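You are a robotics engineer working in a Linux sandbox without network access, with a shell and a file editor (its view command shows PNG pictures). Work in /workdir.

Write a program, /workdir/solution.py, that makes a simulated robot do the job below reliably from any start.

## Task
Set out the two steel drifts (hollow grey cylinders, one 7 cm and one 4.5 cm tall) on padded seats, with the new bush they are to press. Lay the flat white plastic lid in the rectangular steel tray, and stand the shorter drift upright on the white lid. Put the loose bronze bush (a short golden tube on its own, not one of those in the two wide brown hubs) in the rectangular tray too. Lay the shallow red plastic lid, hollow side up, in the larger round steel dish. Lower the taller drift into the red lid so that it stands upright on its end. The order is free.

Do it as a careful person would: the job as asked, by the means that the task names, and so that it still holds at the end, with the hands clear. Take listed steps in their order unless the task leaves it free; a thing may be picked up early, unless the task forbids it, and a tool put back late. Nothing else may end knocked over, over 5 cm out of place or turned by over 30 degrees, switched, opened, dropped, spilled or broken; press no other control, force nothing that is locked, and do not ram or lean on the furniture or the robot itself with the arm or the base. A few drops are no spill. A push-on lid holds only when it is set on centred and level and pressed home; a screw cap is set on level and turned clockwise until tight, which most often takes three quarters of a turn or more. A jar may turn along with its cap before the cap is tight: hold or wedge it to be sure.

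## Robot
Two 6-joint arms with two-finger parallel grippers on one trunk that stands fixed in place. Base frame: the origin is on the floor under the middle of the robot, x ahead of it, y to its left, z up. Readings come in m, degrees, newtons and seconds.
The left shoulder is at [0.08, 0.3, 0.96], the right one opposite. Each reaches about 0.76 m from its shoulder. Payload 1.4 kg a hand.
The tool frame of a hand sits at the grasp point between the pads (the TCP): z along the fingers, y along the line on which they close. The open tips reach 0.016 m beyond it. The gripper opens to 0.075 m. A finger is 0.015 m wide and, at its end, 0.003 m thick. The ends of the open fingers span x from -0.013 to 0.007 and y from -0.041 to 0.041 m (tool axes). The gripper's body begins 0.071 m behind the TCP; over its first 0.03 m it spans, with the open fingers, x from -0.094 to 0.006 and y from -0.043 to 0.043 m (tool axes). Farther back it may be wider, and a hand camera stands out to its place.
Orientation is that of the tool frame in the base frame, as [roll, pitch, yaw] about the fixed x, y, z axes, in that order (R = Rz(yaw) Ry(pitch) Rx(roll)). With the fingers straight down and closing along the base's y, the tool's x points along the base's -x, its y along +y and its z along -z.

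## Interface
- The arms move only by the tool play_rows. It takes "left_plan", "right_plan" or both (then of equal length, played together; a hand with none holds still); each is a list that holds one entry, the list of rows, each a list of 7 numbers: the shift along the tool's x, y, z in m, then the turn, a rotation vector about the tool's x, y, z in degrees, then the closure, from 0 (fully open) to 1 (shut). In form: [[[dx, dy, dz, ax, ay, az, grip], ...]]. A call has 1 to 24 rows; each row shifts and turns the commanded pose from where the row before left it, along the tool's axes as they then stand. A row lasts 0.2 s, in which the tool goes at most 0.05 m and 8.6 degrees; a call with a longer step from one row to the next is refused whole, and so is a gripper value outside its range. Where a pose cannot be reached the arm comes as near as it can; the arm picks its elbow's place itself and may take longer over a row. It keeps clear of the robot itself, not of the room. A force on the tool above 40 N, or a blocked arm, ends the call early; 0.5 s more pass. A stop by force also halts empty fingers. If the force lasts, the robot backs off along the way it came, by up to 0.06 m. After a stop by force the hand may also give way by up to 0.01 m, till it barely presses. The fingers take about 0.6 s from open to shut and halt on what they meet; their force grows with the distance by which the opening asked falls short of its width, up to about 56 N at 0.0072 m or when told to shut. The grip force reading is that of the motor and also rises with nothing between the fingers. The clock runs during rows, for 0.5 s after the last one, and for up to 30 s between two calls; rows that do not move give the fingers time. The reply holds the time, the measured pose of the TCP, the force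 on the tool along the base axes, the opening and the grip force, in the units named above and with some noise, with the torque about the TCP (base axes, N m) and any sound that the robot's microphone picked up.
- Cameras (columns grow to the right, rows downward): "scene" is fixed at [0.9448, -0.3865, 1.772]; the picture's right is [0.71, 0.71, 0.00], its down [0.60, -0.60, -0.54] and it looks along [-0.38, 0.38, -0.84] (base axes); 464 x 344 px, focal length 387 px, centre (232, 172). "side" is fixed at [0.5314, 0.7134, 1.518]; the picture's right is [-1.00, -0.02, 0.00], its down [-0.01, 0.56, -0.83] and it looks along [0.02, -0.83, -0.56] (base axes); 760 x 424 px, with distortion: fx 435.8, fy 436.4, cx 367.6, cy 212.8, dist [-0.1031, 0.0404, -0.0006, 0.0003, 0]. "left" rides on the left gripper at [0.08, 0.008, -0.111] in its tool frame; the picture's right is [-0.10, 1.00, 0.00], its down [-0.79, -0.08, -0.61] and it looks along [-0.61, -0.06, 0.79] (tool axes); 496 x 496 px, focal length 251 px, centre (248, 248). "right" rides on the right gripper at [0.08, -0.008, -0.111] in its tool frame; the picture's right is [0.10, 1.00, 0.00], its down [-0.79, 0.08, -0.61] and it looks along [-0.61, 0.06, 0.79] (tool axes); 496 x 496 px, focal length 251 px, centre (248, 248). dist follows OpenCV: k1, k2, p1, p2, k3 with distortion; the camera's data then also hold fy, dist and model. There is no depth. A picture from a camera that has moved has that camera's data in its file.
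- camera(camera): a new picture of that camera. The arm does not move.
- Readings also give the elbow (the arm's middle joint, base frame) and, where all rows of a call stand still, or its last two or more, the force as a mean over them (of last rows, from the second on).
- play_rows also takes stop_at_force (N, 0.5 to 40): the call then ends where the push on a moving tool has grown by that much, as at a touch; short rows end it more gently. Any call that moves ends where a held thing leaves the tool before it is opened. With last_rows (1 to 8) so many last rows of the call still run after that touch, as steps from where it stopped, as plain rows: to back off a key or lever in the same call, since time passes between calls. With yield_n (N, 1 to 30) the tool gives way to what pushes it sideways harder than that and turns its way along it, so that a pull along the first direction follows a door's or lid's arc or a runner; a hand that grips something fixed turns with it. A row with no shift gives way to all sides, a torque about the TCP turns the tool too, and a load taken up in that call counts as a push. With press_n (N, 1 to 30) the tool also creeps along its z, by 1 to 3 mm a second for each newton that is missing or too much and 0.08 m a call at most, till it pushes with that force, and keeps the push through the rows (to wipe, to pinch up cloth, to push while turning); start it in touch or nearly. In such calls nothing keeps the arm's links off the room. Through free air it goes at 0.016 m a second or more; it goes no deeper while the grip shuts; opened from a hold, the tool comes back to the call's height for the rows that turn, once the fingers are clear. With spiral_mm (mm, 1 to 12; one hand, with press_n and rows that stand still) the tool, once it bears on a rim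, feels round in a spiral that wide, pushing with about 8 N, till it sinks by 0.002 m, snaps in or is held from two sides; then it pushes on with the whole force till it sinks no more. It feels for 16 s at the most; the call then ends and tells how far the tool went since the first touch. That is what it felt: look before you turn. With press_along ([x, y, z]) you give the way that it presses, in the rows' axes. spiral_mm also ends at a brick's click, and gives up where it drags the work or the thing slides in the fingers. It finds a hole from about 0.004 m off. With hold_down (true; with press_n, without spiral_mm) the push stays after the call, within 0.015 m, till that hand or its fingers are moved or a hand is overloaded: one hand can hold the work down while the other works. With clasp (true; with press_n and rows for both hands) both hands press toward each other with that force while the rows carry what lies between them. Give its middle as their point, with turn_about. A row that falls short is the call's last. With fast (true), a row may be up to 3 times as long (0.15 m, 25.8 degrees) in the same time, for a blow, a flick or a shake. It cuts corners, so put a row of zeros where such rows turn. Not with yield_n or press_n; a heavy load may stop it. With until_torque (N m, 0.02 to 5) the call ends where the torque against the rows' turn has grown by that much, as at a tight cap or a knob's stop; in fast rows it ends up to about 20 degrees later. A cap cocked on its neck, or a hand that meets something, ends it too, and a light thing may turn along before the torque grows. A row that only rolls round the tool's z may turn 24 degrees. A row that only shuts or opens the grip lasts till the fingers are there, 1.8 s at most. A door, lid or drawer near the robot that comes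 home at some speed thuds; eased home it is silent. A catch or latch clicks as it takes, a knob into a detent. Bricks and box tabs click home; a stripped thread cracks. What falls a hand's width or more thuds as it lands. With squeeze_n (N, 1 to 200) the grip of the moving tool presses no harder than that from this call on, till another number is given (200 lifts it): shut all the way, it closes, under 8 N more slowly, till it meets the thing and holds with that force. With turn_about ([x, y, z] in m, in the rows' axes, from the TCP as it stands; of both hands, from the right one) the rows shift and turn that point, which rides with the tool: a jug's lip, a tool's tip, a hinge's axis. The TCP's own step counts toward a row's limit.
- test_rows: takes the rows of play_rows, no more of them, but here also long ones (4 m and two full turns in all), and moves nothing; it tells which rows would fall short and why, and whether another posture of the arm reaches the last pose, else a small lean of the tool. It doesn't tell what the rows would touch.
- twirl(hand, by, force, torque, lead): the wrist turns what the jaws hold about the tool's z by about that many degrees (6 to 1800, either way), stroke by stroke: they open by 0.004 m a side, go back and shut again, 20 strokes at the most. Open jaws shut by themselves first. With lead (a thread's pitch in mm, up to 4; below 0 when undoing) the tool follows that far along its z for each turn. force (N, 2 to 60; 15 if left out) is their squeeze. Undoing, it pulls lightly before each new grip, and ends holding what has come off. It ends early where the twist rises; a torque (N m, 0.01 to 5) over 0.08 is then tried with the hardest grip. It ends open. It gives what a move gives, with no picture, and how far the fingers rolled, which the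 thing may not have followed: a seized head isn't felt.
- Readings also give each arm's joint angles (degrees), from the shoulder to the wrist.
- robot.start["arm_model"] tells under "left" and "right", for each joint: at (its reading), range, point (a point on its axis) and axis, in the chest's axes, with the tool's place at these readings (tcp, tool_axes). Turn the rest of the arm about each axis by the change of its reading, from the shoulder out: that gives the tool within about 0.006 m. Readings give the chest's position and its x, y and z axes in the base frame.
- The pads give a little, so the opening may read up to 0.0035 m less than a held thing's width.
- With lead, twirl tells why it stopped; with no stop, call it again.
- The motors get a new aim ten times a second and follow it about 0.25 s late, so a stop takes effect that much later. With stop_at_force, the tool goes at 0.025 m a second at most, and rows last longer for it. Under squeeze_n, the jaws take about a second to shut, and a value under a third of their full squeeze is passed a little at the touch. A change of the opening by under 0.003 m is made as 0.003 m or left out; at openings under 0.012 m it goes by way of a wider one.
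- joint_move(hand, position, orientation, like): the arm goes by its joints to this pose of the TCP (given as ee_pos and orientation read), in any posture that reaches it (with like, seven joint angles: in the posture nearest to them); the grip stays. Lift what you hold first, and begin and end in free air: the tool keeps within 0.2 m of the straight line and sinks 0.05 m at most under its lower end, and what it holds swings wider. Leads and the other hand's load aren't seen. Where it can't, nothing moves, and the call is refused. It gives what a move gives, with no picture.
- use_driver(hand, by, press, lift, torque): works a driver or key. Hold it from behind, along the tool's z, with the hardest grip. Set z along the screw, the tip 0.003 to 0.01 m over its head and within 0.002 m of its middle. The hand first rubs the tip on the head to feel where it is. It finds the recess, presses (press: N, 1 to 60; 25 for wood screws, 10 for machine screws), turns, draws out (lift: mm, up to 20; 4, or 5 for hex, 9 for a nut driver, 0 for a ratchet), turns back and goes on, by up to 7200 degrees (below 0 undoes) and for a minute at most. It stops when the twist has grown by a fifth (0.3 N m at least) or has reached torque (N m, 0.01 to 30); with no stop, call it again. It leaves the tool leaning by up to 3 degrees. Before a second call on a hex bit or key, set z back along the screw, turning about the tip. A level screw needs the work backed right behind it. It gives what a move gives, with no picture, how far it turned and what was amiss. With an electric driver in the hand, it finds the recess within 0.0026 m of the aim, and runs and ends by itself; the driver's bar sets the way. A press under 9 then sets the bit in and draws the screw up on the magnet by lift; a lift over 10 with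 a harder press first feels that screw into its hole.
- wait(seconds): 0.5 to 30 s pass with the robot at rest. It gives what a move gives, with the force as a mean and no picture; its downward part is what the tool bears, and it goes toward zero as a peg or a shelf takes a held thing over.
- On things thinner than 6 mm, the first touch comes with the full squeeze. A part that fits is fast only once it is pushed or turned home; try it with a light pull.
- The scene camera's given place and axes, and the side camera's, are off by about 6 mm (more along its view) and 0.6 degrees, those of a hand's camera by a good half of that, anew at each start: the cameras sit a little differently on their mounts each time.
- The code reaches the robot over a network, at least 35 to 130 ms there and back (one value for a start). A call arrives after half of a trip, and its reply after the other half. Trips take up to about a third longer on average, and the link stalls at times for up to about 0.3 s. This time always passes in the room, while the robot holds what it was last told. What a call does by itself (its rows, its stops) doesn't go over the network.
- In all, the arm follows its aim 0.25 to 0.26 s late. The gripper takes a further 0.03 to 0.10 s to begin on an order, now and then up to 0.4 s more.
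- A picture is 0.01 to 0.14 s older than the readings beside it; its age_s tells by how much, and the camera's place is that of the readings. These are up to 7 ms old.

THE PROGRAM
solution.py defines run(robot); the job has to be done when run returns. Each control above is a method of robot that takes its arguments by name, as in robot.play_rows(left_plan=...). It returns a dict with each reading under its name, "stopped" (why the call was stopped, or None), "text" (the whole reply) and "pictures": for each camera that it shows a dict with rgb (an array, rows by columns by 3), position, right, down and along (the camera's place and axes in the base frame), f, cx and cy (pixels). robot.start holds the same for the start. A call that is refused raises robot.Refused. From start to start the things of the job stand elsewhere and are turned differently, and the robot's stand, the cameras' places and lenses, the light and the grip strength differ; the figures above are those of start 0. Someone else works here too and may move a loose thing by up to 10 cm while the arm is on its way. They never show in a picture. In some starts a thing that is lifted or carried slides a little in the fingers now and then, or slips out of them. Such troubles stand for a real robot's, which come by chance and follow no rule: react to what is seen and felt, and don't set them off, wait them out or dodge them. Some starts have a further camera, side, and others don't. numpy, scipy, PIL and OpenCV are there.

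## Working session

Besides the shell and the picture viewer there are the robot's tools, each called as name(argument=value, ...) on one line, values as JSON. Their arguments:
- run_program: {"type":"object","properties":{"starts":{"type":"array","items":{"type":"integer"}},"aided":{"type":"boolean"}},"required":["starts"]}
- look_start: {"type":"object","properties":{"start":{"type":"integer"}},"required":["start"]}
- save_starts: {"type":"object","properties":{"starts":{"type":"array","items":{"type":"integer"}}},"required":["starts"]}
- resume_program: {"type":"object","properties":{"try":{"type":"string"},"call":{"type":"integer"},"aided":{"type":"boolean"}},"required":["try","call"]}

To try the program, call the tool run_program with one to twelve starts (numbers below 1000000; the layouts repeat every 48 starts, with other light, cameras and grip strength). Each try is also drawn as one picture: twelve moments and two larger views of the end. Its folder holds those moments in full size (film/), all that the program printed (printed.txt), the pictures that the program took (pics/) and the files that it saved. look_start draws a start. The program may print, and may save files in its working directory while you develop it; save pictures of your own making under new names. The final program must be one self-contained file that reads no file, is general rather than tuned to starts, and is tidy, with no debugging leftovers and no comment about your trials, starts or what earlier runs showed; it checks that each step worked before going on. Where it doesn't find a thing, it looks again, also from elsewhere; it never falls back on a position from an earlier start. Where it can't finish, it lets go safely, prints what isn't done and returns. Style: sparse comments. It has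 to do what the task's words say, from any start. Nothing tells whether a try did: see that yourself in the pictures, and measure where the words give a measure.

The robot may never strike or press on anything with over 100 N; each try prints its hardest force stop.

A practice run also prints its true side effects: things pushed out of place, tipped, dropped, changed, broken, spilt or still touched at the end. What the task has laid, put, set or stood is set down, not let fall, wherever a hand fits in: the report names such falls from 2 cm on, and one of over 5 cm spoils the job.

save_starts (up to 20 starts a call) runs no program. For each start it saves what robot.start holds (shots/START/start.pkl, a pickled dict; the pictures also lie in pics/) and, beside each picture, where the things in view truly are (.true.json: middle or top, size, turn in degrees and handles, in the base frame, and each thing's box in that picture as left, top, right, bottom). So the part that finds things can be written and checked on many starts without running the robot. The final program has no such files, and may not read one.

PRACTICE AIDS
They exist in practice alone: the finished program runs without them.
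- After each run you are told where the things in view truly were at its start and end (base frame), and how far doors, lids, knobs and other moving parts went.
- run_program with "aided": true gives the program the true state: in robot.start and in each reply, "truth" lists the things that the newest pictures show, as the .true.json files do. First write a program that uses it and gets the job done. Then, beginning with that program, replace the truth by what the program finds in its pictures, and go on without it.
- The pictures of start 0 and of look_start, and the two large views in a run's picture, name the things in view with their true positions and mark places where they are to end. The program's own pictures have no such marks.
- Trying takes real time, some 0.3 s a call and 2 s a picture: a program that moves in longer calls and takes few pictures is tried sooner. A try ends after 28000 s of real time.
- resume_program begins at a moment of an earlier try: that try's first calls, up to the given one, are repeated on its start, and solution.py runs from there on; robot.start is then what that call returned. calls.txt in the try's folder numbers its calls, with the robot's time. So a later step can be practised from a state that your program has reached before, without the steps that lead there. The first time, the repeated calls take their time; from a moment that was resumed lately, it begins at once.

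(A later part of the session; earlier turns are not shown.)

```bash
cd /workdir; cat src/d_world.py src/e_arm.py
```

```text
CARRIERS = {name: ("tray", "dish", "white lid", "red lid") for name in SHAPES}
CARRIERS.update({"tray": (), "dish": (), "white lid": ("tray", "dish"), "red lid": ("tray", "dish")})
PASSES = [(1.5, 5), (1.0, 3), (1.0, 2)]
DOUBT = -0.5


class World:
    """Gaussian estimate of where the things are and of how far each camera is off."""

    def __init__(self, start):
        self.slot, spread = {}, []
        fixed = [name for name in start["pictures"] if name not in SIGN]
        blocks = [(name, [0.1, 0.1, 0.1]) for name in SHAPES]
        blocks += [(name, [0.006] * 3 + [0.009] * 3) for name in fixed]
        blocks += [(side, [0.008, 0.005, 0.006, *np.radians([0.7, 0.7, 1.5, 3.5, 2.5, 2.5])]) for side in SIGN]
        for name, sigma in blocks:
            self.slot[name] = slice(len(spread), len(spread) + len(sigma))
            spread += sigma
        self.fixed = fixed
        self.x, self.cov = np.zeros(len(spread)), np.diag(np.square(spread))
        self.level, self.stance, self.lost_at, self.edge = {}, {}, {}, {}
        self.told_mount, self.mount, self.last_seen = {}, {}, {}
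        for side in SIGN:
            view = View(side, start["pictures"][side])
            p, R = reading(start, side)
            self.told_mount[side] = R.T @ (view.told[0] - p), R.T @ view.told[1]
            self.mount[side] = calibrate_mount(view, self.told_mount[side], start[side + "_finger_gap"])

    def frame(self, name, x=None):
        state = (self.x if x is None else x)[self.slot[name]]
        return np.r_[state[:2], self.level[name]], rot(UP * state[2]) @ self.stance[name]

    def place(self, name):
        return self.frame(name)[0]

    def upright(self, name):
        return name in self.level and self.stance[name][2, 2] > 0.99

    def past_edge(self, points):
        y, x = np.transpose(sorted(self.edge.values()) or [(0.0, 0.0)])
        return points[..., 0] - np.interp(points[..., 1], y, x)

    def surface(self, points, name):
        """Height of what a thing would stand on at these places."""
        height = np.full(points.shape[:-1], BENCH)
        for other in CARRIERS[name]:
            if self.upright(other):
                origin, axes = self.frame(other)
                over = beyond_rim(other, (points - origin) @ axes) < -0.004
                height = np.where(over, np.maximum(height, origin[2] + floor_of(other)), height)
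        return height

    def seat(self, name):
        """The thing that this one stands on or in, if any."""
        for other in CARRIERS[name] if self.upright(name) else ():
            if self.upright(other):
                origin, axes = self.frame(other)
                if abs(self.level[name] - origin[2] - floor_of(other)) < 0.001 and beyond_rim(other, (self.place(name) - origin) @ axes) < 0:
                    return other
        return None

    @contextmanager
    def without(self, name):
        frame = self.frame(name)
        del self.level[name]
        yield frame
        self.level[name] = frame[0][2]

    def assume(self, name, place, axes, sigma):
        """Start the estimate of a thing afresh."""
        s = self.slot[name]
        self.x[s], self.level[name], self.stance[name] = [place[0], place[1], 0], place[2], axes
        self.cov[s, :] = self.cov[:, s] = 0
        self.cov[s, s] = np.diag([sigma ** 2, sigma ** 2, (sigma / 0.1) ** 2])

    def loosen(self, name, sigma):
        """Allow for a thing having been nudged, or for an arm's error having changed."""
        s = self.slot[name]
        spread = [sigma] * 3 + [0] * 3 + [3 * sigma] * 3 if name in SIGN else [sigma, sigma, 8 * sigma]
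        self.cov[s, s] += np.diag(np.square(spread))

    def forget(self, name):
        for other in [n for n in self.level if self.seat(n) == name]:
            self.forget(other)
        if name in self.level:
            self.lost_at.setdefault(name, self.place(name))
            del self.level[name]

    def twist_map(self, side, p, R):
        """Shift and turn of the tool per unit of each of the arm's errors."""
        _, _, points, axes = posture(side, p, R)
        along = np.stack([np.cross(axes[..., 1, :], UP), axes[..., 1, :], axes[..., 0, :]], -2)
        return np.block([[along, 0 * along], [np.cross(axes, p[..., None, :] - points), axes]]).swapaxes(-1, -2)

    def true_tool(self, side, p, R, x=None):
        twist = self.twist_map(side, p, R) @ (self.x if x is None else x)[self.slot[side]]
        return p + twist[:3], rot(twist[3:]) @ R

    def read_tool(self, side, p, R):
        """The reading at which the tool truly has this pose."""
        q, Q = p, R
        for _ in range(3):
            twist = self.twist_map(side, q, Q) @ self.x[self.slot[side]]
            q, Q = p - twist[..., :3], rot(-twist[..., 3:]) @ R
        return q, Q

    def told_tool(self, view):
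        offset, axes = self.told_mount[view.name]
        R = view.told[1] @ axes.T
        return view.told[0] - R @ offset, R

    def aim(self, view, x):
        """Give the view its pose under the state x; return its pivot and twist map."""
        if view.name not in SIGN:
            error = x[self.slot[view.name]]
            view.pose = view.told[0] + error[:3], rot(error[3:]) @ view.told[1]
            return view.pose[0], np.eye(6)
        told = self.told_tool(view)
        p, R = self.true_tool(view.name, *told, x)
        offset, axes = self.mount[view.name]
        view.pose = p + R @ offset, R @ axes
        return p, self.twist_map(view.name, *told)

    def in_sight(self, view, points, name, x=None):
        """Which points of a thing lie before the camera with no other thing in the way."""
        eye = view.pose[0]
        keep = (points - eye) @ view.pose[1][:, 2] > 0.03
        for other in self.level:
            if other != name:
                origin, axes = self.frame(other, x)
                keep &= ~screened(other, (points - origin) @ axes, (eye - origin) @ axes)
        return keep

    def exposed(self, view, name, origin, axes, x=None):
        """The contour of a thing at this place that no other thing hides, and the whole contour's size."""
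        eye = view.pose[0]
        points, tangents, outer = contour(name, (eye - origin) @ axes)
        points, tangents = origin + points @ axes.T, tangents @ axes.T
        keep = self.in_sight(view, points, name, x)
        return points[keep], tangents[keep], outer[keep], max(1, len(keep))

    def edges(self, view, name, x):
        """Visible edge points of a thing, with their pixels and image normals."""
        points, tangents, _, _ = self.exposed(view, name, *self.frame(name, x), x)
        pixels, normals = view.outline(points, tangents)
        keep = view.shows(pixels)
        return points[keep], pixels[keep], normals[keep]

    def evidence(self, view, name, origin, axes, span=0.002):
        """Log odds that the thing is within `span` of this place, and the likeliest shift."""
        points, tangents, outer, size = self.exposed(view, name, origin, axes)
        shifts = lattice(span)
        found = traits(view, middle(name, (origin, axes)) + shifts, points + shifts[:, None], tangents, outer, 0.002) / size
        odds = found @ LOOKS[name]
        return odds.max(), shifts[(odds + 20 * found[:, 0]).argmax()]

    def fit(self, view, names, start):
        """State and covariance that fit the picture's edges; each thing may be drawn a little off in it."""
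        size = len(self.x)

        def measure(step, blur, span):
            x = self.x + step[:size]
            pivot, twist = self.aim(view, x)
            offsets, weights, rows = [np.zeros(0)], [np.zeros(0)], [np.zeros((0, len(step)))]
            for k, name in enumerate(names):
                points, pixels, normals = self.edges(view, name, x)
                if len(points) < 8:
                    continue
                g = np.einsum("ni,nij->nj", normals, view.motion(points))
                J, own = np.zeros((len(points), len(step))), slice(size + 2 * k, size + 2 * k + 2)
                J[:, self.slot[name]] = np.column_stack([g[:, :2], np.cross(points - self.frame(name, x)[0], g)[:, 2]])
                J[:, self.slot[view.name]] = -np.hstack([g, np.cross(points - pivot, g)]) @ twist
                J[:, own] = normals
                d, w = view.snap(pixels + step[own], normals, blur, span)
                offsets.append(d)
                weights.append(w / (0.4 ** 2 + (g ** 2).sum(1) * 0.0005 ** 2) * min(1, 20 / len(points)))
                rows.append(J)
            return np.concatenate(offsets), np.concatenate(weights), np.vstack(rows)

        prior = block_diag(np.linalg.inv(self.cov), np.eye(2 * len(names)) / (0.6 if view.name in SIGN else 1.5) ** 2)
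        step, information = settle(measure, np.r_[start, np.zeros(2 * len(names))], prior, PASSES)
        return self.x + step[:size], np.linalg.inv(information)[:size, :size]

    def support(self, view, name, x):
        """Agreement of the picture with each visible edge point of a thing."""
        self.aim(view, x)
        return view.agreement(*self.edges(view, name, x)[1:], 1.0, 0.07)

    def starts(self, view, names):
        """Likely camera errors, by sampling the present uncertainty against the picture's edges."""
        pivot, twist = self.aim(view, self.x)
        s, rng = self.slot[view.name], np.random.default_rng(0)
        pixels, normals, shifts = [], [], []
        for name in names:
            points, u, n = self.edges(view, name, self.x)
            A = view.motion(points)
            shift = np.zeros((len(points), 2, len(self.x)))
            shift[..., s] = -np.concatenate([A, np.cross((points - pivot)[:, None], A)], -1) @ twist
            shift[..., self.slot[name].start:self.slot[name].start + 2] = A[..., :2]
            pixels.append(u[::2])
            normals.append(n[::2])
            shifts.append(shift[::2])
        pixels, normals, shifts = (np.concatenate(a) for a in (pixels, normals, shifts))
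        root = np.linalg.cholesky(self.cov)
        shifts = shifts.reshape(-1, len(self.x)) @ root
        _, size, basis = np.linalg.svd(shifts, full_matrices=False)
        size = size[:8] / np.sqrt(len(pixels))
        basis = basis[:8]
        shifts = (shifts @ basis.T).astype(np.float32)
        z = rng.normal(size=(int(np.clip(12 * size[0] * size[1], 300, 9000)), len(basis))) * np.clip(size / 4, 0, 1.3)
        for blur, jitter in ((3.0, 3.0), (2.0, 1.5), (1.5, 0.0)):
            trial = pixels + (z.astype(np.float32) @ shifts.T).reshape(len(z), -1, 2)
            merit = 0.7 * view.agreement(trial, normals, blur).sum(1) - 0.5 * (z ** 2).sum(1)
            z = z[np.argsort(-merit)[:40]]
            if jitter:
                z = np.vstack([z] + [z + rng.normal(size=z.shape) * np.minimum(jitter / size, 0.7) for _ in range(30)])
        picks = []
        for candidate in z:
            if all(np.linalg.norm((candidate - p) * size) > 4 for p in picks):
                picks.append(candidate)
        return [root @ basis.T @ p for p in picks[:3]]

    def best_fit(self, view, names):
        prior = np.linalg.inv(self.cov)

        def merit(fit):
            x = fit[0]
            return 0.6 * sum(self.support(view, n, x).sum() for n in names) - 0.5 * (x - self.x) @ prior @ (x - self.x)

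        best = max((self.fit(view, names, start) for start in self.starts(view, names)), key=merit)
        x, shifts = best[0].copy(), lattice(0.008)
        self.aim(view, x)
        for name in names:
            points, _, normals = self.edges(view, name, best[0])
            agreement = view.agreement(view.project(points + shifts[:, None]), normals, 1.0, 0.07).sum(1)
            x[self.slot[name]][:2] += shifts[(agreement - 400 * np.linalg.norm(shifts, axis=1)).argmax(), :2]
        return best if np.allclose(x, best[0]) else max(best, self.fit(view, names, x - self.x), key=merit)

    def update(self, view):
        """Fold a picture into the estimate; return the log odds that it gives for each thing in view."""
        if view.name in SIGN:
            p, R = self.told_tool(view)
            last_p, last_R = self.last_seen.get(view.name, (p, R))
            self.last_seen[view.name] = p, R
            self.loosen(view.name, 0.0007 + 0.008 * np.linalg.norm(p - last_p) + 0.0012 * np.linalg.norm(rotvec(R @ last_R.T)))
        names = [n for n in self.level if len(self.support(view, n, self.x)) >= 8]
        before, odds = self.x, {}
        while names:
            self.x, cov = self.best_fit(view, names)
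            self.aim(view, self.x)
            odds.update({n: self.evidence(view, n, *self.frame(n))[0] for n in names})
            if min(odds[n] for n in names) > DOUBT:
                self.cov = cov
                break
            self.x, names = before, [n for n in names if odds[n] > DOUBT]
        self.aim(view, self.x)
        view.aligned = view.name in self.fixed or sum(odds[n] for n in names) > 2
        if view.aligned and view.name in SIGN:
            self.measure_edge(view)
        return odds

    def measure_edge(self, view):
        """The bench's front edge shows as a bright lip over a dark face."""
        y = view.pose[0][1]
        slope, x, dy = np.meshgrid(np.linspace(-0.1, 0.1, 11), np.arange(0.3, 0.7, 0.001), np.linspace(-0.12, 0.12, 25), indexing="ij")
        points = np.stack([x + slope * dy + 0.006, y + dy, np.full(x.shape, BENCH - 0.009)], -1)
        pixels = view.project(points)
        light = view.read(view.smooth, pixels).mean(-1)
        seen = view.shows(pixels) & ((points - view.pose[0]) @ view.pose[1][:, 2] > 0.03)
        seen = seen[:, 4:] & seen[:, :-4]
        rise = ((light[:, 4:] - light[:, :-4]) * seen).sum(-1) / np.maximum(seen.sum(-1), 20)
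        found = x[0, 2 + rise.max(0).argmax(), 0]
        if rise.max() > 0.6 and (view.name not in self.edge or abs(found - self.edge[view.name][1]) < 0.015):
            self.edge[view.name] = y, found

    def mask_hand(self, view, gap):
        view.pose = self.mount[view.name]
        for part in gripper_parts(gap):
            hide(view, part)


def lattice(span):
    return np.mgrid[-span:span + 1e-6:0.002, -span:span + 1e-6:0.002, 0:1].reshape(3, -1).T


def hide(view, points, margin=3):
    hull = cv2.convexHull(np.clip(view.project(points), -3000, 3000).astype(np.int32))
    cv2.fillConvexPoly(view.hidden, hull, 255)
    cv2.polylines(view.hidden, [hull], True, 255, 2 * margin)


def reading(reply, side):
    R = Rotation.from_euler("xyz", reply[side + "_orientation"], degrees=True).as_matrix()
    return np.array(reply[side + "_ee_pos"], float), R


Hold = namedtuple("Hold", "name width frame")
BACKLASH = np.radians([0.07, 0.55, 0.15, 0.35, 0.25, 0.28])


def blend(a, b, share):
    return a[0] + share * (b[0] - a[0]), rot(share * rotvec(b[1] @ a[1].T)) @ a[1]


def between(a, b, step):
    count = int(np.ceil(max(np.linalg.norm(b[0] - a[0]) / step, np.linalg.norm(rotvec(b[1] @ a[1].T)) / 0.09, 1)))
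    return [blend(a, b, (k + 1) / count) for k in range(count)]


class Arm:
    """Moves one hand to true poses, working off the sag and friction that its readings show."""

    def __init__(self, robot, world, side):
        self.robot, self.world, self.side = robot, world, side
        self.reply = robot.start
        self.command = self.goal = self.read()
        self.lead = np.zeros(6)
        self.grip = 0.0
        self.holds = None

    def read(self):
        return reading(self.reply, self.side)

    def pose(self):
        return self.world.true_tool(self.side, *self.read())

    @property
    def gap(self):
        return self.reply[self.side + "_finger_gap"]

    def play(self, poses, **options):
        """Send commanded poses as rows; false if the robot stopped early."""
        poses = [q for a, b in zip([self.command] + poses, poses) for q in between(a, b, 0.048)]
        for first in range(0, len(poses), 24):
            rows = []
            for p, R in poses[first:first + 24]:
                q, Q = self.command
                rows.append([*(Q.T @ (p - q)), *np.degrees(rotvec(Q.T @ R)), self.grip])
                self.command = p, R
            self.reply = self.robot.play_rows(**{self.side + "_plan": [np.array(rows).tolist()]}, **options)
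            if self.reply["stopped"]:
                self.command = self.goal = self.read()
                self.lead = np.zeros(6)
                return False
        return True

    def leading(self, pose):
        """The pose that the motors must aim at for the friction in the joints to leave the tool at this one."""
        _, _, points, axes = posture(self.side, *pose)
        return pose[0] + self.lead @ np.cross(axes, pose[0] - points), rot(self.lead @ axes) @ pose[1]

    def stride(self, pose):
        """Near full stretch the elbow must swing fast, so the tool goes slowly."""
        slack = min(posture(self.side, *q)[1] for q in (pose, self.world.true_tool(self.side, *pose)))
        return 0.003 + 0.3 * max(0, slack)

    def travel(self, start, goals, step, rest):
        p, R = self.leading(start)
        shift, turn = self.command[0] - p, self.command[1] @ R.T
        path, angles, poses = [start], posture(self.side, *start)[0], []
        for a, b in zip([start] + goals, goals):
            for pose in between(a, b, step):
                path += between(path[-1], pose, min(self.stride(path[-1]), self.stride(pose)))
        for pose in path[1:]:
            before, angles = angles, posture(self.side, *pose)[0]
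            self.lead = np.clip(self.lead + 8 * np.radians(angles - before), -BACKLASH, BACKLASH)
            p, R = self.leading(pose)
            poses.append((p + shift, turn @ R))
        self.goal = goals[-1]
        return self.play(poses + poses[-1:] * rest)

    def move(self, *poses, step=0.03, tolerance=None):
        """Go through free air along true poses."""
        goals = [self.world.read_tool(self.side, *pose) for pose in poses]
        done = self.travel(self.read(), goals, step, 2 if tolerance else 0)
        for _ in range(4 if tolerance else 0):
            if not done or np.linalg.norm(self.goal[0] - self.read()[0]) < tolerance:
                break
            done = self.travel(self.read(), goals[-1:], step, 1)
        return done

    def push(self, *poses, step=0.005):
        """Go on from the last goal, so that what the hand touches holds it back softly."""
        return self.travel(self.goal, [self.world.read_tool(self.side, *pose) for pose in poses], step, 1)

    def set_gap(self, gap, **options):
        self.grip = float(np.clip(1 - gap / MAX_GAP, 0, 1))
        return self.play([self.command], **options)
```

```bash
cd /workdir; cat src/f_room.py src/g_plan.py
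```

```text
# Sections through the hollow things: (distance beyond the rim, height), from the middle outward.
SECTIONS = {
    "tray": [(-0.2, 0.004), (-0.014, 0.004), (-0.005, 0.056), (0.0, 0.056), (-0.010, 0.0)],
    "dish": [(-0.2, 0.014), (-0.011, 0.014), (-0.002, 0.042), (0.001, 0.042), (-0.005, 0.0)],
    "red lid": [(-0.2, 0.004), (-0.006, 0.004), (-0.002, 0.012), (0.0, 0.012), (-0.003, 0.0)],
}
TIP = np.array([0.006, 0.0, 0.016])
ROOM = 0.012


def floor_of(name):
    return SECTIONS[name][0][1] if name in SECTIONS else SHAPES[name][1]


def distance_to(name, b, z):
    """Signed distance to a thing's wall from points that lie b beyond its rim and z over its foot."""
    top = SHAPES[name][1]
    section = np.array(SECTIONS.get(name, [(-0.2, top), (0.0, top), (0.0, 0.0), (-0.2, 0.0)]))
    walls = section[name in SECTIONS:]
    distance = np.full(b.shape, np.inf)
    for (b0, z0), (db, dz) in zip(walls, np.diff(walls, axis=0)):
        t = np.clip(((b - b0) * db + (z - z0) * dz) / (db * db + dz * dz), 0, 1)
        distance = np.minimum(distance, np.hypot(b - b0 - t * db, z - z0 - t * dz))
    roof = section[:np.argmin(section[:, 1])]
    inside = (z > -0.002) & (z < np.interp(b, *roof.T) - 0.001) & (b < section[len(roof), 0] * (1 - z / top))
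    return np.where(inside, -distance, distance)


def clearance(world, points, ignore=()):
    """Least distance to the things from each set of points."""
    distance = np.full(points.shape[:-1], 0.03)
    for name in set(world.level) - set(ignore):
        origin, axes = world.frame(name)
        corners = placed((origin, axes), body_points(name))
        near = np.ones(distance.shape, bool)
        for k in range(3):
            near &= (points[..., k] > corners[:, k].min() - 0.03) & (points[..., k] < corners[:, k].max() + 0.03)
        local = (points[near] - origin) @ axes
        distance[near] = np.minimum(distance[near], distance_to(name, beyond_rim(name, local), local[:, 2]))
    return distance.min(-1)


def bench_clearance(world, points):
    ahead, above = world.past_edge(points), points[..., 2] - BENCH
    return np.where(ahead > 0, above, np.hypot(ahead, np.maximum(above, 0))).min(-1)


@lru_cache(maxsize=None)
def hand_points(gap):
    """Points on the fingers, and on the body and camera, in the tool frame."""
    z = np.linspace(0.016, -0.07, 19)
    back = np.interp(-z, [-0.016, -0.003, 0.031, 0.07], [-0.013, -0.015, -0.038, -0.065])
    thick = np.interp(-z, [-0.016, 0.01, 0.043, 0.055, 0.07], [0.0034, 0.008, 0.021, 0.022, 0.01])
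    fingers = [np.column_stack([0.0065 + s * (back - 0.0065), side * (gap / 2 + t * thick), z])
               for side in (-1, 1) for s, t in ((0, 0), (0, 1), (0.5, 1), (1, 0.8), (1, 0))]
    grid = np.mgrid[-0.094:0.006:9j, -0.046:0.046:9j, -0.101:-0.071:3j].reshape(3, -1).T
    box = grid[(abs(grid[:, 0] + 0.044) > 0.045) | (abs(grid[:, 1]) > 0.045)]
    circle = ring("hand", 1.0, 10)[0]
    parts = [box] + [0.033 * circle + [-OFFSET, 0, z] for z in (-0.12, -0.145, -0.17, -0.2)]
    parts += [0.006 * circle[::2, ::-1] + [x, 0, -0.111] for x in np.arange(0.01, 0.07, 0.01)]
    parts += [0.016 * np.roll(circle, k, axis=1) + [0.08, y, -0.111] for k in range(3) for y in (-0.006, 0.006)]
    return np.vstack(fingers), np.vstack(parts)


def body_points(name):
    """Points round a thing's foot and top, in its own frame."""
    radius, height, _ = SHAPES[name]
    return np.vstack([ring(name, radius, 16)[0] + z * UP for z in (0, height)])


def placed(pose, points):
    return pose[0][..., None, :] + points @ pose[1].swapaxes(-1, -2)


def reach(arm, pose):
    """How much stretch and joint travel (as a length) the arm has left at true poses."""
    angles, slack, _, _ = posture(arm.side, *arm.world.read_tool(arm.side, *pose))
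    travel = np.minimum(angles - JOINT_RANGE[0], JOINT_RANGE[1] - angles).min(-1)
    return np.minimum(np.minimum(slack - 0.001, posture(arm.side, *pose)[1]), 0.003 * (travel - 2))


def raised(arm, pose, height):
    """The pose at another height, drawn back toward the shoulder if the arm would be too stretched there."""
    def slack(p):
        return min(posture(arm.side, *q)[1] for q in ((p, pose[1]), arm.world.read_tool(arm.side, p, pose[1])))

    p, wanted = np.r_[pose[0][:2], height], np.clip(slack(pose[0]), 0.003, 0.015)
    for _ in range(3):
        p = p - max(0, wanted - slack(p)) * heading(bearing(arm.side, p))
    return p, pose[1]


def room(world, pose, gap, load=None, ignore=()):
    """Clearance of the hand and its load (points in the tool frame) at true poses."""
    fingers, body = (placed(pose, points) for points in hand_points(round(gap, 3)))
    parts = [clearance(world, fingers, ignore), clearance(world, body), bench_clearance(world, body)]
    return np.min(parts if load is None else parts + [clearance(world, placed(pose, load), ignore)], 0)


def room_along(world, path, gap, load=None, ignore=()):
    poses = [path[0]] + [pose for a, b in zip(path, path[1:]) for pose in between(a, b, 0.012)]
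    return room(world, stacked(poses), gap, load, ignore).min()


def stacked(poses):
    return np.array([p for p, _ in poses]), np.array([R for _, R in poses])


# How upright things are held: fingertip height over the foot and lead past the axis, opening to
# take and to leave, squeeze, how far the thing may lean when set down, and from how high it may be let go.
Grip = namedtuple("Grip", "height lead take leave squeeze lean drops")
GRIPS = {
    "bush": Grip(0.008, 0.002, 0.055, 0.035, 25, 9, (0, 0.005, 0.01)),
    "red lid": Grip(0.003, 0.002, 0.075, 0.075, 10, 12, (0, 0.005, 0.01)),
    "short drift": Grip(0.023, 0.005, 0.075, 0.060, 200, 3, (0,)),
    "tall drift": Grip(0.044, 0.005, 0.075, 0.060, 200, 3, (0,)),
}
TILTS = range(40, 74, 3)
SWINGS = (0, 8, -8, 16, -16, 25, -25, 40, -40)
OVERHEAD = 0.975


def choose(arm, candidates, gap, path_margin, ignore=()):
    """The (score, pose) with the most room and reach for its cost, out of (cost, pose) pairs."""
    costs, poses = np.array([c for c, _ in candidates]), stacked([pose for _, pose in candidates])
    bound = np.minimum(reach(arm, poses) + 0.001, ROOM)
    able = bound > -0.003
    bound[able] = np.minimum(bound[able], room(arm.world, (poses[0][able], poses[1][able]), gap, ignore=ignore))
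    winner = -1.0, None
    for k in np.argsort(costs - bound)[:40]:
        if bound[k] - costs[k] <= winner[0] + 0.0003:
            break
        pose = candidates[k][1]
        winner = max(winner, (min(bound[k], path_margin(pose)) - costs[k], pose), key=first)
    return winner


def shifted(pose, shift):
    return pose[0] + shift, pose[1]


def overhead(arm, pose, load=None):
    """The pose lifted until the hand and its load are above everything."""
    points = np.vstack(hand_points(MAX_GAP) + (() if load is None else (load,)))
    return raised(arm, pose, max(pose[0][2], OVERHEAD - (points @ pose[1][2]).min()))


def above(arm, pose, height):
    """On the slant along which the shoulder alone lowers the hand to the pose."""
    return shifted(pose, height * (UP - 0.4 * heading(bearing(arm.side, pose[0]))))


def run_up(pose):
    return shifted(pose, 0.012 * UP - 0.035 * pose[1][:, 2])


def holding(name, foot, azimuth, tilt):
    R, grip = attitude(azimuth, tilt), GRIPS[name]
    return foot + grip.height * UP + grip.lead * heading(azimuth) - R @ TIP, R


def in_tool(pose, frame):
    return (frame[0] - pose[0]) @ pose[1], pose[1].T @ frame[1]


def load_points(name, held):
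    return placed(held, body_points(name))


def plan_take(arm, name, tilt):
    foot, gap = arm.world.place(name), GRIPS[name].take

    def path_margin(pose):
        path = [overhead(arm, run_up(pose)), run_up(pose), pose, overhead(arm, pose)]
        return room_along(arm.world, path, gap, ignore=[name])

    ahead = bearing(arm.side, foot)
    candidates = [(abs(swing) * 5e-5, holding(name, foot, ahead + swing, tilt)) for swing in SWINGS + (60, -60)]
    return choose(arm, candidates, gap, path_margin, [name])


def plan_set(arm, name, held, spots, tilts):
    """The pose that stands a held thing on one of the spots, given as (cost, place)."""
    grip, load = GRIPS[name], load_points(name, held)
    ahead = bearing(arm.side, np.mean([spot for _, spot in spots], 0))
    candidates = []
    for tilt, swing in product(tilts, SWINGS):
        R = attitude(ahead + swing, tilt)
        lean = np.degrees(np.arccos(min(1, R[2] @ held[1][:, 2])))
        offset = np.r_[(R @ held[0])[:2], (load @ R[2]).min()]
        candidates += [(cost + abs(swing) * 5e-5 + 0.002 * lean / grip.lean + 0.3 * drop, (spot + drop * UP - offset, R))
                       for (cost, spot), drop in product(spots, grip.drops)]

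    def path_margin(pose):
        down = [overhead(arm, above(arm, pose, 0.03), load), above(arm, pose, 0.03), above(arm, pose, 0.015)]
        away = [pose, run_up(pose), overhead(arm, run_up(pose))]
        return min(room_along(arm.world, down, grip.leave, load, flat), room_along(arm.world, away, grip.leave, None, flat))

    flat = ["white lid"]
    return choose(arm, candidates, grip.leave, path_margin, flat)


def spots_on(world, name, seat):
    """Where a thing may stand on its seat, each place with a cost."""
    origin, axes = world.frame(seat)
    origin = origin + floor_of(seat) * UP
    if seat == "tray":
        spots = origin + np.mgrid[-0.03:0.03:7j, -0.054:0.054:13j, 0:0:1j].reshape(3, -1).T @ axes.T
        if world.seat("white lid") != "tray":
            spots = spots[(spots - origin) @ axes[:, 1] < -0.04]
        gaps = clearance(world, spots[:, None] + body_points(name) + 0.002 * UP)
        return [(0.5 * max(0, ROOM - gap), spot) for gap, spot in zip(gaps, spots) if gap > 0.005]
    play, price = {"white lid": (0.016, 0.15), "dish": (0.021, 0.1), "red lid": (0.004, 0.6)}[seat]
    ways = [heading(a) * r for r in (play / 2, play) for a in range(0, 360, 45)]
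    return [(price * np.linalg.norm(way), origin + way) for way in [np.zeros(3)] + ways]


def plan_carry(arm, name, spots):
    """The best (score, pose) to take a thing such that it can also be set down."""
    winner = -1.0, None
    for tilt in sorted(TILTS, key=lambda t: abs(t - 49)):
        cost = abs(tilt - 49) * 5e-5
        score, pose = plan_take(arm, name, tilt) if ROOM - cost > winner[0] else winner
        if score - cost > max(winner[0], -0.005):
            tilts = [t for t in TILTS if 0 <= t - tilt <= GRIPS[name].lean]
            with arm.world.without(name) as frame:
                score = min(score, plan_set(arm, name, in_tool(pose, frame), spots, tilts)[0])
            winner = max(winner, (score - cost, pose), key=first)
    return winner


HOOK_GAP, PINCH_GAP, SLIP_GAP = 0.05, 0.04, 0.012
LID_RADIUS, LID_INSET, LID_READY = SHAPES["white lid"][0], 0.015, 0.024


def hook_lead(tilt):
    """How far beyond the white lid's middle the fingertips are when they bear on its far edge."""
    return np.sqrt(LID_RADIUS ** 2 - HOOK_GAP ** 2 / 4) + 0.004 * np.tan(np.radians(tilt))


def plan_hook(arm):
    """The pose behind the white lid from which it is drawn to the bench's edge."""
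    world, lid = arm.world, arm.world.place("white lid")
    candidates = []
    for azimuth, tilt in product(range(-50, 51, 10), range(30, 55, 4)):
        R = attitude(azimuth, tilt)
        pose = lid + (hook_lead(tilt) + 0.007) * heading(azimuth) - R @ TIP, R
        candidates.append((abs(azimuth) * 8e-5 + abs(tilt - 42) * 5e-5, pose))

    def path_margin(pose):
        ahead = forward(pose)
        way = -((world.past_edge(lid) - LID_INSET) / ahead[0] + 0.007) * ahead
        trail = lid + np.linspace(0.4, 1, 8)[:, None, None] * way + body_points("white lid")
        return min(room_along(world, [overhead(arm, pose), pose, shifted(pose, way)], HOOK_GAP, ignore=["white lid"]),
                   clearance(world, trail, ["white lid"]).min() + 0.008)

    return choose(arm, candidates, HOOK_GAP, path_margin, ["white lid"])


def forward(pose):
    return unit(pose[1][:, 2] * [1, 1, 0])


def pinching(world, azimuth, tilt, roll):
    """The pose with one finger over and one under the overhanging part of the white lid."""
    lid, R, ahead = world.place("white lid"), attitude(azimuth, tilt, roll), heading(azimuth)
    fingers = hand_points(PINCH_GAP)[0] @ R.T
    low = fingers[fingers @ R[:, 1] * R[2, 1] < 0] + (LID_RADIUS - 0.004) * -ahead + lid
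    back = max(0, (world.past_edge(low).max() + 0.005) / ahead[0])
    return lid + 0.003 * UP - (LID_RADIUS - 0.004 + back) * ahead, R


def plan_pinch(arm):
    world, candidates = arm.world, []
    for azimuth, tilt, roll in product(range(-45, 46, 15), (84, 78, 72, 66), (90, -90)):
        pose = pinching(world, azimuth, tilt, roll)
        overlap = LID_RADIUS + TIP[2] - np.linalg.norm((pose[0] - world.place("white lid"))[:2])
        hinge = posture(arm.side, *backed(pose))[2][3]
        if overlap > 0.011 and np.hypot(max(0, hinge[0] - 0.14), max(0, hinge[2] - 0.94)) > 0.055:
            candidates.append((0.5 * (0.02 - overlap) + (84 - tilt) * 2e-4 + abs(azimuth) * 2e-5 + (roll < 0) * 0.001, pose))

    def path_margin(pose):
        path = [overhead(arm, backed(pose)), backed(pose), pose]
        return min(room_along(world, path, PINCH_GAP, ignore=["white lid"]), reach(arm, stacked(path)).min() + 0.007)

    return choose(arm, candidates, PINCH_GAP, path_margin, ["white lid"]) if candidates else (-1.0, None)


def backed(pose):
    return shifted(pose, -0.03 * forward(pose))


def plan_lay(arm, held):
    """The pose that rests the white lid's far edge on the tray's floor, leaving one end of the tray for the bush."""
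    world, load = arm.world, load_points("white lid", held)
    origin, axes = world.frame("tray")
    end = -np.sign((world.place("bush") - origin) @ axes[:, 1]) if world.seat("bush") == "tray" else 1
    candidates = []
    for azimuth, tilt, x in product(bearing(arm.side, origin) + np.arange(-32, 25, 8), range(43, 66, 3), (0.012, 0.005)):
        R = attitude(azimuth, tilt, 90 * np.sign(held[1][1, 2]))
        toe = origin + axes @ [x, 0.027 * end, floor_of("tray")] + LID_RADIUS * heading(azimuth)
        candidates.append(((65 - tilt) * 2e-4 + 0.1 * (0.012 - x), (toe - R @ held[0] - LID_RADIUS * R[:, 2], R)))

    def path_margin(pose):
        return min(room_along(world, [overhead(arm, above(arm, pose, 0.03), load), above(arm, pose, 0.03), pose], SLIP_GAP),
                   room_along(world, [pose, slid_out(pose), overhead(arm, slid_out(pose))], SLIP_GAP))

    return choose(arm, candidates, SLIP_GAP, path_margin)


def pinched(up, ahead=LID_RADIUS):
    """The white lid's frame in the tool frame when it is pinched."""
    return np.array([0, -up * 0.0025, ahead]), rot([-up * np.pi / 2, 0, 0])


def plan_white_lid(arm):
    """The worst score of the moves that the white lid still needs."""
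    near = arm.world.past_edge(arm.world.place("white lid")) < LID_READY
    score, pose = plan_pinch(arm) if near else plan_hook(arm)
    if pose is None:
        return score
    with arm.world.without("white lid"):
        return min(score + 0.003 * near, plan_lay(arm, pinched(1))[0] + 0.002)


def slid_out(pose):
    return shifted(pose, 0.002 * UP - 0.028 * pose[1][:, 2])
```

```bash
cd /workdir; cat src/h_find.py src/i_watch.py src/j_moves.py src/k_job.py
```

```text
LIDS = ("white lid", "red lid")

# Tilts of its axis at which a thing may come to rest after a fall.
RESTS = {"white lid": (20, 40, 60), "red lid": (180, 20, 42, 64, 116, 138, 160), "bush": (90,),
         "short drift": (90,), "tall drift": (90, 62, 102)}


def tipped(azimuth, tilt):
    return rot(UP * np.radians(azimuth)) @ rot([0, np.radians(tilt), 0])


def stances(name, fallen):
    """The (azimuth, tilt) pairs in which a thing is looked for."""
    if name == "tray":
        return [(azimuth, 0) for azimuth in range(-80, 91, 10)]
    turns = {90: range(0, 180 if name == "bush" else 360, 15), 180: [0]}
    return [(0, 0)] + [(a, tilt) for tilt in RESTS.get(name, ()) if fallen for a in turns.get(tilt, range(0, 360, 20))]


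def resting(world, name, spots, axes):
    """The origins of a thing whose middle is over these spots and whose lowest part rests on something."""
    points = body_points(name) @ axes.T
    low = points[points[:, 2] < points[:, 2].min() + 0.001]
    origins = spots - axes[:, 2] * SHAPES[name][1] / 2
    origins[..., 2] = world.surface(origins + low.mean(0), name) - low[:, 2].min()
    return origins


def vacant(world, name, origins, axes):
    """Where a thing would not run through another, and has something to lean on if it needs that."""
    radius, height, _ = SHAPES[name]
    heights, middles = (body_points(name) @ axes[2]), middle(name, (origins, axes))
    girth, leans = radius if abs(axes[2, 2]) > 0.99 else min(radius, height / 2), 0.1 < abs(axes[2, 2]) < 0.99
    free, propped = world.past_edge(middles) > -0.005, not leans
    for other in world.level:
        frame = world.frame(other)
        if world.upright(other):
            apart = beyond_rim(other, (middles - frame[0]) @ frame[1])
            apart = abs(apart) if other in CARRIERS[name] else apart
            low, high = (origins[:, 2] + h - frame[0][2] for h in (heights.min(), heights.max()))
            level = (low < SHAPES[other][1] - 0.001) & (high > 0.001)
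            free &= ~level | leans | (apart > girth - 0.005)
            propped |= level & (apart < max(radius, height / 2) + 0.005)
    return free & propped


def odds_map(view, name, origins, axes, step):
    """Log odds for a thing at each of many places, leaving aside what may hide it."""
    odds, middles = np.zeros(len(origins)), middle(name, (origins, axes))
    ahead = (middles - view.pose[0]) @ view.pose[1][:, 2] > 0.05
    todo = np.flatnonzero(ahead & (abs(view.project(middles) - view.size / 2) < 0.55 * view.size).all(1))
    eyes = (view.pose[0] - origins) @ axes
    todo = todo[np.argsort(unit(eyes[todo])[:, 2])]
    for part in np.array_split(todo, 1 + len(todo) // 600) if len(todo) else ():
        facing = rot(np.arctan2(eyes[part, 1], eyes[part, 0])[:, None] * UP * (name != "tray"))
        points, tangents, outer = contour(name, np.median(np.einsum("ki,kij->kj", eyes[part], facing), 0))
        few, turned = np.linspace(0, len(points) - 1, 36).astype(int), axes @ facing
        points, tangents = placed((origins[part], turned), points[few]), tangents[few] @ turned.swapaxes(1, 2)
        odds[part] = traits(view, middles[part], points, tangents, outer[few], step) @ LOOKS[name] / len(few)
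    return odds


def weigh(world, views, name, spot, stance, span):
    """Log odds for a thing near a spot, and the likeliest such spot."""
    axes = tipped(*stance)
    origin = resting(world, name, spot, axes)
    odds, shifts = zip(*(world.evidence(view, name, origin, axes, span) for view in views))
    return sum(odds), spot + np.average(shifts, 0, np.maximum(odds, 0.01))


def search(world, views, name):
    """The likeliest (log odds, origin, axes) of a thing anywhere on the bench."""
    step = 0.005 if CARRIERS[name] else 0.008
    grid = np.mgrid[0.34:0.85:step, -0.56:0.56:step, 0:1][..., 0]
    spots, fallen = grid.reshape(3, -1).T, name in world.lost_at
    away = np.linalg.norm((spots - world.lost_at.get(name, spots))[:, :2], axis=1)
    doubt, peaks = np.clip(60 * (away - 0.11), 0, 8), {}
    lowest = resting(world, name, spots, LEVEL)
    sight = np.mean([[world.in_sight(view, lowest + share * SHAPES[name][1] * UP, name) for view in views] for share in (0.2, 0.7)], 0)
    for stance in stances(name, fallen):
        axes = tipped(*stance)
        origins = resting(world, name, spots, axes)
        free = vacant(world, name, origins, axes) & (away < {0: 9, 90: 0.35}.get(stance[1], 0.16))
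        odds = np.zeros((len(views), len(spots)))
        odds[:, free] = [odds_map(view, name, origins[free], axes, step) for view in views]
        total = maximum_filter((odds * sight).reshape(-1, *grid.shape[1:]), (1, 3, 3)).sum(0)
        total = np.where(free, cv2.blur(total, (3, 3)).ravel() - doubt, -99).reshape(total.shape)
        tops = np.flatnonzero((total == maximum_filter(total, 7)).ravel() & free)
        peaks.setdefault(stance[1], []).extend((total.flat[k], k, stance) for k in tops)
    finds = [(-99.0, spots[0], (0, 0))]
    for tilt, found in peaks.items():
        for _, k, stance in sorted(found, reverse=True)[:8 if tilt in (0, 90) else 3]:
            odds, spot = weigh(world, views, name, spots[k], stance, 0.008)
            for turn, lean in [(8, 0), (0, 8), (4, 0), (0, 4)] if tilt % 180 and odds > 0 else ():
                for sign in (1, -1):
                    other = stance[0] + sign * turn, stance[1] + sign * lean * (tilt != 90)
                    odds, spot, stance = max((odds, spot, stance), (*weigh(world, views, name, spot, other, 0.004), other), key=first)
            if fallen:
                odds, spot = weigh(world, views, name, spot, stance, 0.004)
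            finds.append((odds - doubt[k] - (tilt > 0) - 2 * (tilt % 90 > 0), spot, stance))
    world.finds = sorted(finds, key=first, reverse=True)
    odds, spot, stance = max(finds, key=first)
    return odds, resting(world, name, spot, tipped(*stance)), tipped(*stance)


def take_stock(world, views, names):
    """Bring the named things up to date from a set of pictures; return the log odds of each."""
    x, cov, last_seen, finds = world.x, world.cov.copy(), dict(world.last_seen), {}
    for needed in (1.0, 4.0, 1.0, None):
        world.x, world.cov, world.last_seen = x.copy(), cov.copy(), dict(last_seen)
        for name in set(finds) & set(world.level):
            world.assume(name, *finds[name], 0.008)
        odds = Counter()
        for view in views:
            odds.update(world.update(view))
        for name in list(world.level):
            if odds[name] < DOUBT:
                world.forget(name)
        missing = [name for name in names if name not in world.level]
        if not missing or needed is None:
            world.lost_at = {name: place for name, place in world.lost_at.items() if name in missing}
            return odds
        usable = [view for view in views if view.aligned]
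        if len(usable) == len(world.fixed):
            missing = [name for name in missing if not CARRIERS[name]] or missing
        for name in missing:
            found, *frame = search(world, usable, name)
            if found > needed:
                finds[name] = frame
                world.assume(name, *frame, 0.008)


CONTAINERS = ("tray", "dish")

# Where a hand looks from: ahead of its start, out from the middle, and its azimuth inward.
VANTAGES = [(0.08, 0.19, 8), (0.14, 0.12, 12), (0.04, 0.3, -4), (0.1, 0.06, 0)]


def peering(arm, place):
    """The steepest pose over a place that the arm reaches with ease."""
    poses = [(np.r_[place[:2], BENCH + 0.14], attitude(bearing(arm.side, place), tilt)) for tilt in range(25, 60, 5)]
    return next((pose for pose in poses if reach(arm, pose) > 0.015), poses[-1])


class Setback(Exception):
    """A step did not work; the things must be looked for again."""


class Watcher:
    """Moves the hands through free air and keeps the estimate of the world up to date."""

    def __init__(self, robot):
        self.robot, self.world = robot, World(robot.start)
        self.arms = {side: Arm(robot, self.world, side) for side in SIGN}
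        self.home = {side: (arm.pose()[0] + [-0.03, 0, 0.18], attitude(0, 40)) for side, arm in self.arms.items()}
        self.doubts, self.odds = Counter(), Counter()

    def note(self, *a):
        pass

    def load(self, arm):
        return load_points(arm.holds.name, arm.holds.frame) if arm.holds else None

    def holding(self, arm):
        return arm.holds and 0.6 * arm.holds.width - 0.001 < arm.gap < arm.holds.width + 0.005

    def check_hold(self, arm):
        if arm.holds and not self.holding(arm):
            raise Setback(f"the {arm.holds.name} is not between the fingers")

    def go(self, arm, *poses, **options):
        if not arm.move(*poses, **options):
            raise Setback(f"the {arm.side} hand was stopped")
        self.check_hold(arm)

    def cross(self, arm, target):
        """Bring the hand over a pose, no higher than the things on the way require."""
        start, load = arm.pose(), self.load(arm)
        points = np.vstack(hand_points(MAX_GAP) + (() if load is None else (load,)))
        line = [start] + between(start, target, 0.03)
        known = len(self.world.level) + sum(bool(a.holds) for a in self.arms.values()) == len(SHAPES)
        for level in BENCH + np.arange(0.02 if known else 0.08, 0.125, 0.01):
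            path = [raised(arm, (p, R), max(p[2], level - (points @ R[2]).min())) for p, R in line]
            if room_along(self.world, path, arm.gap, load) > 0.015:
                break
        self.go(arm, *path, step=0.031)

    def picture(self, camera):
        """A new view, with the robot and what it holds masked out."""
        view = View(camera, self.robot.camera(camera=camera)["pictures"][camera])
        if camera in SIGN:
            arm = self.arms[camera]
            self.world.mask_hand(view, arm.gap)
            if arm.holds:
                hide(view, self.load(arm), 6)
            return view
        self.world.aim(view, self.world.x)
        ball = 0.04 * np.vstack([np.eye(3), -np.eye(3)])
        for arm in self.arms.values():
            joints = posture(arm.side, *arm.pose())[2][:5]
            joints = np.vstack([joints, placed(arm.pose(), np.array([[-OFFSET, 0, -0.1]]))])
            for part in [np.vstack([a + ball, b + ball]) for a, b in zip(joints, joints[1:])]:
                hide(view, part)
            for part in gripper_parts(arm.gap):
                hide(view, placed(arm.pose(), part))
        return view

    def watch(self, arm):
        return self.world.update(self.picture(arm.side))

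    def confirm(self, arm, *names):
        """Look again, and give up the step if one of these things has gone from its place."""
        for name in names:
            self.world.loosen(name, 0.002)
        odds = self.watch(arm)
        for name in names:
            if odds.get(name, 0) < DOUBT - max(0, self.doubts[name] - 1):
                self.doubts[name] += 1
                raise Setback(f"the {name} is not where it was")

    def rise(self):
        for side, arm in self.arms.items():
            self.go(arm, (self.home[side][0] - 0.09 * UP, attitude(0, 10)), self.home[side])

    def survey(self, vantage):
        """Look at the whole bench with every camera."""
        ahead, out, inward = vantage
        views = []
        for side, arm in self.arms.items():
            place = np.array([self.home[side][0][0] + 0.03 + ahead, out * SIGN[side], BENCH + 0.17])
            self.cross(arm, (place, attitude(-inward * SIGN[side], 35)))
            views.append(self.picture(side))
            for place in self.world.lost_at.values():
                if SIGN[side] * place[1] > -0.2:
                    self.cross(arm, peering(arm, place - (0.11 - ahead / 2) * heading(bearing(side, place))))
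                    views.append(self.picture(side))
            self.cross(arm, self.home[side])
            self.world.loosen(side, 0.004)
        views = [self.picture(camera) for camera in self.world.fixed] + views
        held = [arm.holds.name for arm in self.arms.values() if arm.holds]
        for name in self.world.level:
            self.world.loosen(name, 0.002)
        self.odds = take_stock(self.world, views, [name for name in SHAPES if name not in held])


class Handler(Watcher):
    """The single moves: taking, carrying and setting down."""

    def descend(self, arm, pose, heights):
        """Come down toward a pose in steps, each of which mends the error of the last."""
        for height in heights:
            if arm.pose()[0][2] - pose[0][2] > height:
                self.go(arm, above(arm, pose, height), step=0.006)

    def bear_down(self, arm, pose, give):
        """Lower the hand from about this pose until something holds it up by `give`."""
        for depth in np.arange(give - 0.002, give + 0.016, 0.003):
            arm.push(shifted(pose, -depth * UP), step=0.004)
            if arm.read()[0][2] - arm.goal[0][2] > give:
                return

    def grasp(self, arm, name, width, squeeze):
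        arm.set_gap(0, squeeze_n=squeeze)
        origin, axes = in_tool(arm.pose(), self.world.frame(name))
        del self.world.level[name]
        arm.holds = Hold(name, width, (origin * [1, 0, 1], axes))
        self.check_hold(arm)

    def release(self, arm, gap, foot):
        name, arm.holds = arm.holds.name, None
        arm.set_gap(gap)
        self.world.assume(name, np.r_[foot[:2], self.world.surface(foot, name)], LEVEL, 0.005)
        if self.world.seat(name):
            self.world.loosen(self.world.seat(name), 0.003)

    def take(self, arm, name, pose):
        grip, tilt = GRIPS[name], tilt_of(pose[1])
        arm.set_gap(grip.take, squeeze_n=200)
        self.cross(arm, shifted(run_up(pose), 0.04 * UP))
        self.confirm(arm, name)
        score, pose = plan_take(arm, name, tilt)
        if score < -0.003:
            raise Setback(f"no room to take the {name}")
        foot = self.world.place(name)
        self.cross(arm, run_up(pose))
        self.go(arm, run_up(pose), step=0.015, tolerance=0.002)
        self.confirm(arm, name)
        pose = shifted(pose, self.world.place(name) - foot)
        self.go(arm, shifted(pose, 0.003 * UP), step=0.01, tolerance=0.0015)
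        self.go(arm, pose, step=0.01)
        self.grasp(arm, name, 2 * SHAPES[name][0], grip.squeeze)
        self.go(arm, raised(arm, pose, pose[0][2] + 0.025), step=0.006, tolerance=0.004)
        self.watch(arm)

    def set_down(self, arm, spots):
        """Stand what the hand holds on one of the places that `spots()` gives."""
        name = arm.holds.name
        grip = GRIPS[name]

        def plan():
            upright = tilt_of(arm.holds.frame[1].T)
            score, pose = plan_set(arm, name, arm.holds.frame, spots(), upright + np.arange(-grip.lean, grip.lean + 1, 3))
            self.note("plan", name, score, pose)
            if score < -0.006:
                raise Setback(f"no room to set the {name} down")
            return pose

        self.cross(arm, above(arm, plan(), 0.03))
        self.confirm(arm, *CONTAINERS)
        pose = plan()
        self.cross(arm, above(arm, pose, 0.03))
        self.descend(arm, pose, (0.03, 0.022))
        self.watch(arm)
        self.descend(arm, pose, (0.014, 0.008, 0.003))
        under = self.world.surface(placed(pose, arm.holds.frame[0][None])[0], name)
        if placed(pose, self.load(arm))[:, 2].min() - under < 0.003:
            self.bear_down(arm, pose, 0.012 if "drift" in name else 0.005)
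        else:
            self.go(arm, pose, step=0.005)
        self.check_hold(arm)
        self.release(arm, grip.leave, placed(arm.pose(), arm.holds.frame[0][None])[0])
        self.go(arm, pose, run_up(pose), overhead(arm, run_up(pose)), step=0.01)
        self.watch(arm)

    def draw_to_edge(self, arm):
        """Hook the white lid from behind and draw it until it overhangs the bench."""
        arm.set_gap(HOOK_GAP, squeeze_n=200)
        self.cross(arm, shifted(plan_hook(arm)[1], 0.06 * UP))
        self.confirm(arm, "white lid")
        score, pose = plan_hook(arm)
        if score < -0.002:
            raise Setback("no room to draw the white lid to the edge")
        lid = self.world.place("white lid")
        self.cross(arm, shifted(pose, 0.02 * UP))
        self.go(arm, shifted(pose, 0.02 * UP), step=0.015, tolerance=0.002)
        self.confirm(arm, "white lid")
        pose = shifted(pose, self.world.place("white lid") - lid)
        self.go(arm, shifted(pose, 0.008 * UP), step=0.005, tolerance=0.002)
        self.bear_down(arm, pose, 0.005)
        pressed, back, drawn = self.world.true_tool(arm.side, *arm.goal), -forward(pose), 0.0
        for _ in range(4):
            p, R = arm.pose()
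            lid = p + R @ TIP + hook_lead(tilt_of(R)) * back
            left = (self.world.past_edge(lid) - LID_INSET - 0.002) / -back[0]
            if left < 0.002:
                break
            drawn += left
            arm.push(shifted(pressed, drawn * back))
        arm.push((p - 0.004 * back + 0.003 * UP, R))
        self.go(arm, (p - 0.008 * back + 0.03 * UP, R), step=0.01)
        self.world.assume("white lid", np.r_[lid[:2], BENCH], LEVEL, 0.005)
        self.cross(arm, (lid * [1, 1, 0] - 0.07 * heading(0) + (BENCH + 0.08) * UP, attitude(0, 50)))
        self.confirm(arm, "white lid")

    def pinch(self, arm):
        """Take the white lid by its overhang."""
        score, pose = plan_pinch(arm)
        self.note("pinch", score, pose)
        if score < 0:
            raise Setback("no room to pinch the white lid")
        arm.set_gap(PINCH_GAP, squeeze_n=200)
        self.cross(arm, shifted(backed(pose), 0.05 * UP))
        self.confirm(arm, "white lid")
        R = pose[1]
        pose = pinching(self.world, np.degrees(np.arctan2(R[1, 2], R[0, 2])), tilt_of(R), 90 * np.sign(R[2, 1]))
        self.go(arm, backed(pose), step=0.015, tolerance=0.003)
        self.go(arm, pose, step=0.008, tolerance=0.002)
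        self.grasp(arm, "white lid", SHAPES["white lid"][1], 40)
        arm.holds = arm.holds._replace(frame=pinched(np.sign(R[2, 1]), arm.holds.frame[0][2]))
        self.go(arm, shifted(pose, 0.035 * UP), step=0.008)

    def lay(self, arm):
        """Rest the white lid's far edge in the tray and let it slip off the lower finger."""
        def plan():
            score, pose = plan_lay(arm, arm.holds.frame)
            self.note("lay", score, pose)
            if score < -0.006:
                raise Setback("no room to lay the white lid in the tray")
            return pose

        self.cross(arm, above(arm, plan(), 0.03))
        self.confirm(arm, "tray")
        pose = plan()
        self.cross(arm, above(arm, pose, 0.03))
        self.descend(arm, pose, (0.03, 0.018, 0.008))
        self.bear_down(arm, pose, 0.004)
        self.check_hold(arm)
        p, R = arm.pose()
        self.release(arm, SLIP_GAP, p + R @ arm.holds.frame[0] + LID_RADIUS * (R[:, 2] - forward((p, R))))
        self.go(arm, slid_out((p, R)), step=0.003)
        self.go(arm, overhead(arm, slid_out((p, R))), step=0.015)
        self.watch(arm)


SEATS = {"white lid": "tray", "bush": "tray", "short drift": "white lid", "red lid": "dish", "tall drift": "red lid"}
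EASY, PATIENCE = 0.003, 1


class Job(Handler):
    """Picks the next move from what the cameras show, until everything is on its seat."""

    def pending(self):
        return [name for name in SEATS if not self.seated(name)]

    def seated(self, name):
        if name in CONTAINERS:
            return name in self.world.level
        return self.world.seat(name) == SEATS[name] and self.seated(SEATS[name])

    def options(self):
        """Scored (score, arm, name, pose) for the things that can go to their seats now, in the preferred order."""
        world = self.world
        for name in self.pending():
            if world.upright(name) and self.seated(SEATS[name]):
                middle = (world.place(name) + world.place(SEATS[name])) / 2
                for arm in sorted(self.arms.values(), key=lambda a: -SIGN[a.side] * middle[1]):
                    if name == "white lid":
                        score, pose = plan_white_lid(arm), None
                    else:
                        score, pose = plan_carry(arm, name, spots_on(world, name, SEATS[name]))
                    yield score, arm, name, pose

    def best_option(self):
        best = -1.0, None, None, None
        for option in self.options():
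            best = max(best, option, key=first)
            if best[0] > EASY:
                break
        return best

    def deliver(self, arm):
        name = arm.holds.name
        if not self.seated(SEATS[name]):
            raise Setback(f"the {SEATS[name]} is not ready for the {name}")
        if name == "white lid":
            self.lay(arm)
        else:
            self.set_down(arm, lambda: spots_on(self.world, name, SEATS[name]))

    def step(self):
        """Bring one thing nearer to its seat; false if there is no way to."""
        for arm in self.arms.values():
            if arm.holds:
                self.deliver(arm)
                return True
        score, arm, name, pose = self.best_option()
        self.note("OPTION", name, arm and arm.side, score, pose)
        if score < -0.004:
            return False
        if name != "white lid":
            self.take(arm, name, pose)
        else:
            if self.world.past_edge(self.world.place(name)) > LID_READY:
                self.draw_to_edge(arm)
            if self.world.past_edge(self.world.place(name)) > LID_READY:
                raise Setback("the white lid does not overhang enough")
            self.pinch(arm)
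        self.deliver(arm)
        return True

    def recover(self):
        """Let go of what is not properly held and draw the hands away from the bench."""
        for arm in self.arms.values():
            if arm.holds and not self.holding(arm):
                self.world.lost_at[arm.holds.name], arm.holds = arm.pose()[0], None
            if not arm.holds and arm.grip > 0.9:
                arm.set_gap(0.055, squeeze_n=200)
            pose = arm.pose()
            if pose[0][2] < BENCH + 0.1:
                clear = above(arm, pose, 0.03) if arm.holds else run_up(pose)
                arm.move(clear, overhead(arm, clear, self.load(arm)), step=0.01)

    def work(self):
        self.rise()
        looks = 0
        for _ in range(30):
            try:
                self.survey(VANTAGES[looks % len(VANTAGES)])
                if not self.pending():
                    return
                missing = len(self.world.level) + sum(bool(arm.holds) for arm in self.arms.values()) < len(SHAPES)
                if (missing and looks < PATIENCE) or not self.world.edge or not self.step():
                    looks += 1
                    if looks > len(VANTAGES):
                        return
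                else:
                    looks = 0
            except Setback as setback:
                print(f"Looking again: {setback}.")
                self.note("SETBACK", setback)
                self.recover()


def run(robot):
    job = Job(robot)
    job.work()
    for name in job.pending():
        print(f"Not done: the {name} is not on its seat, the {SEATS[name]}.")
```

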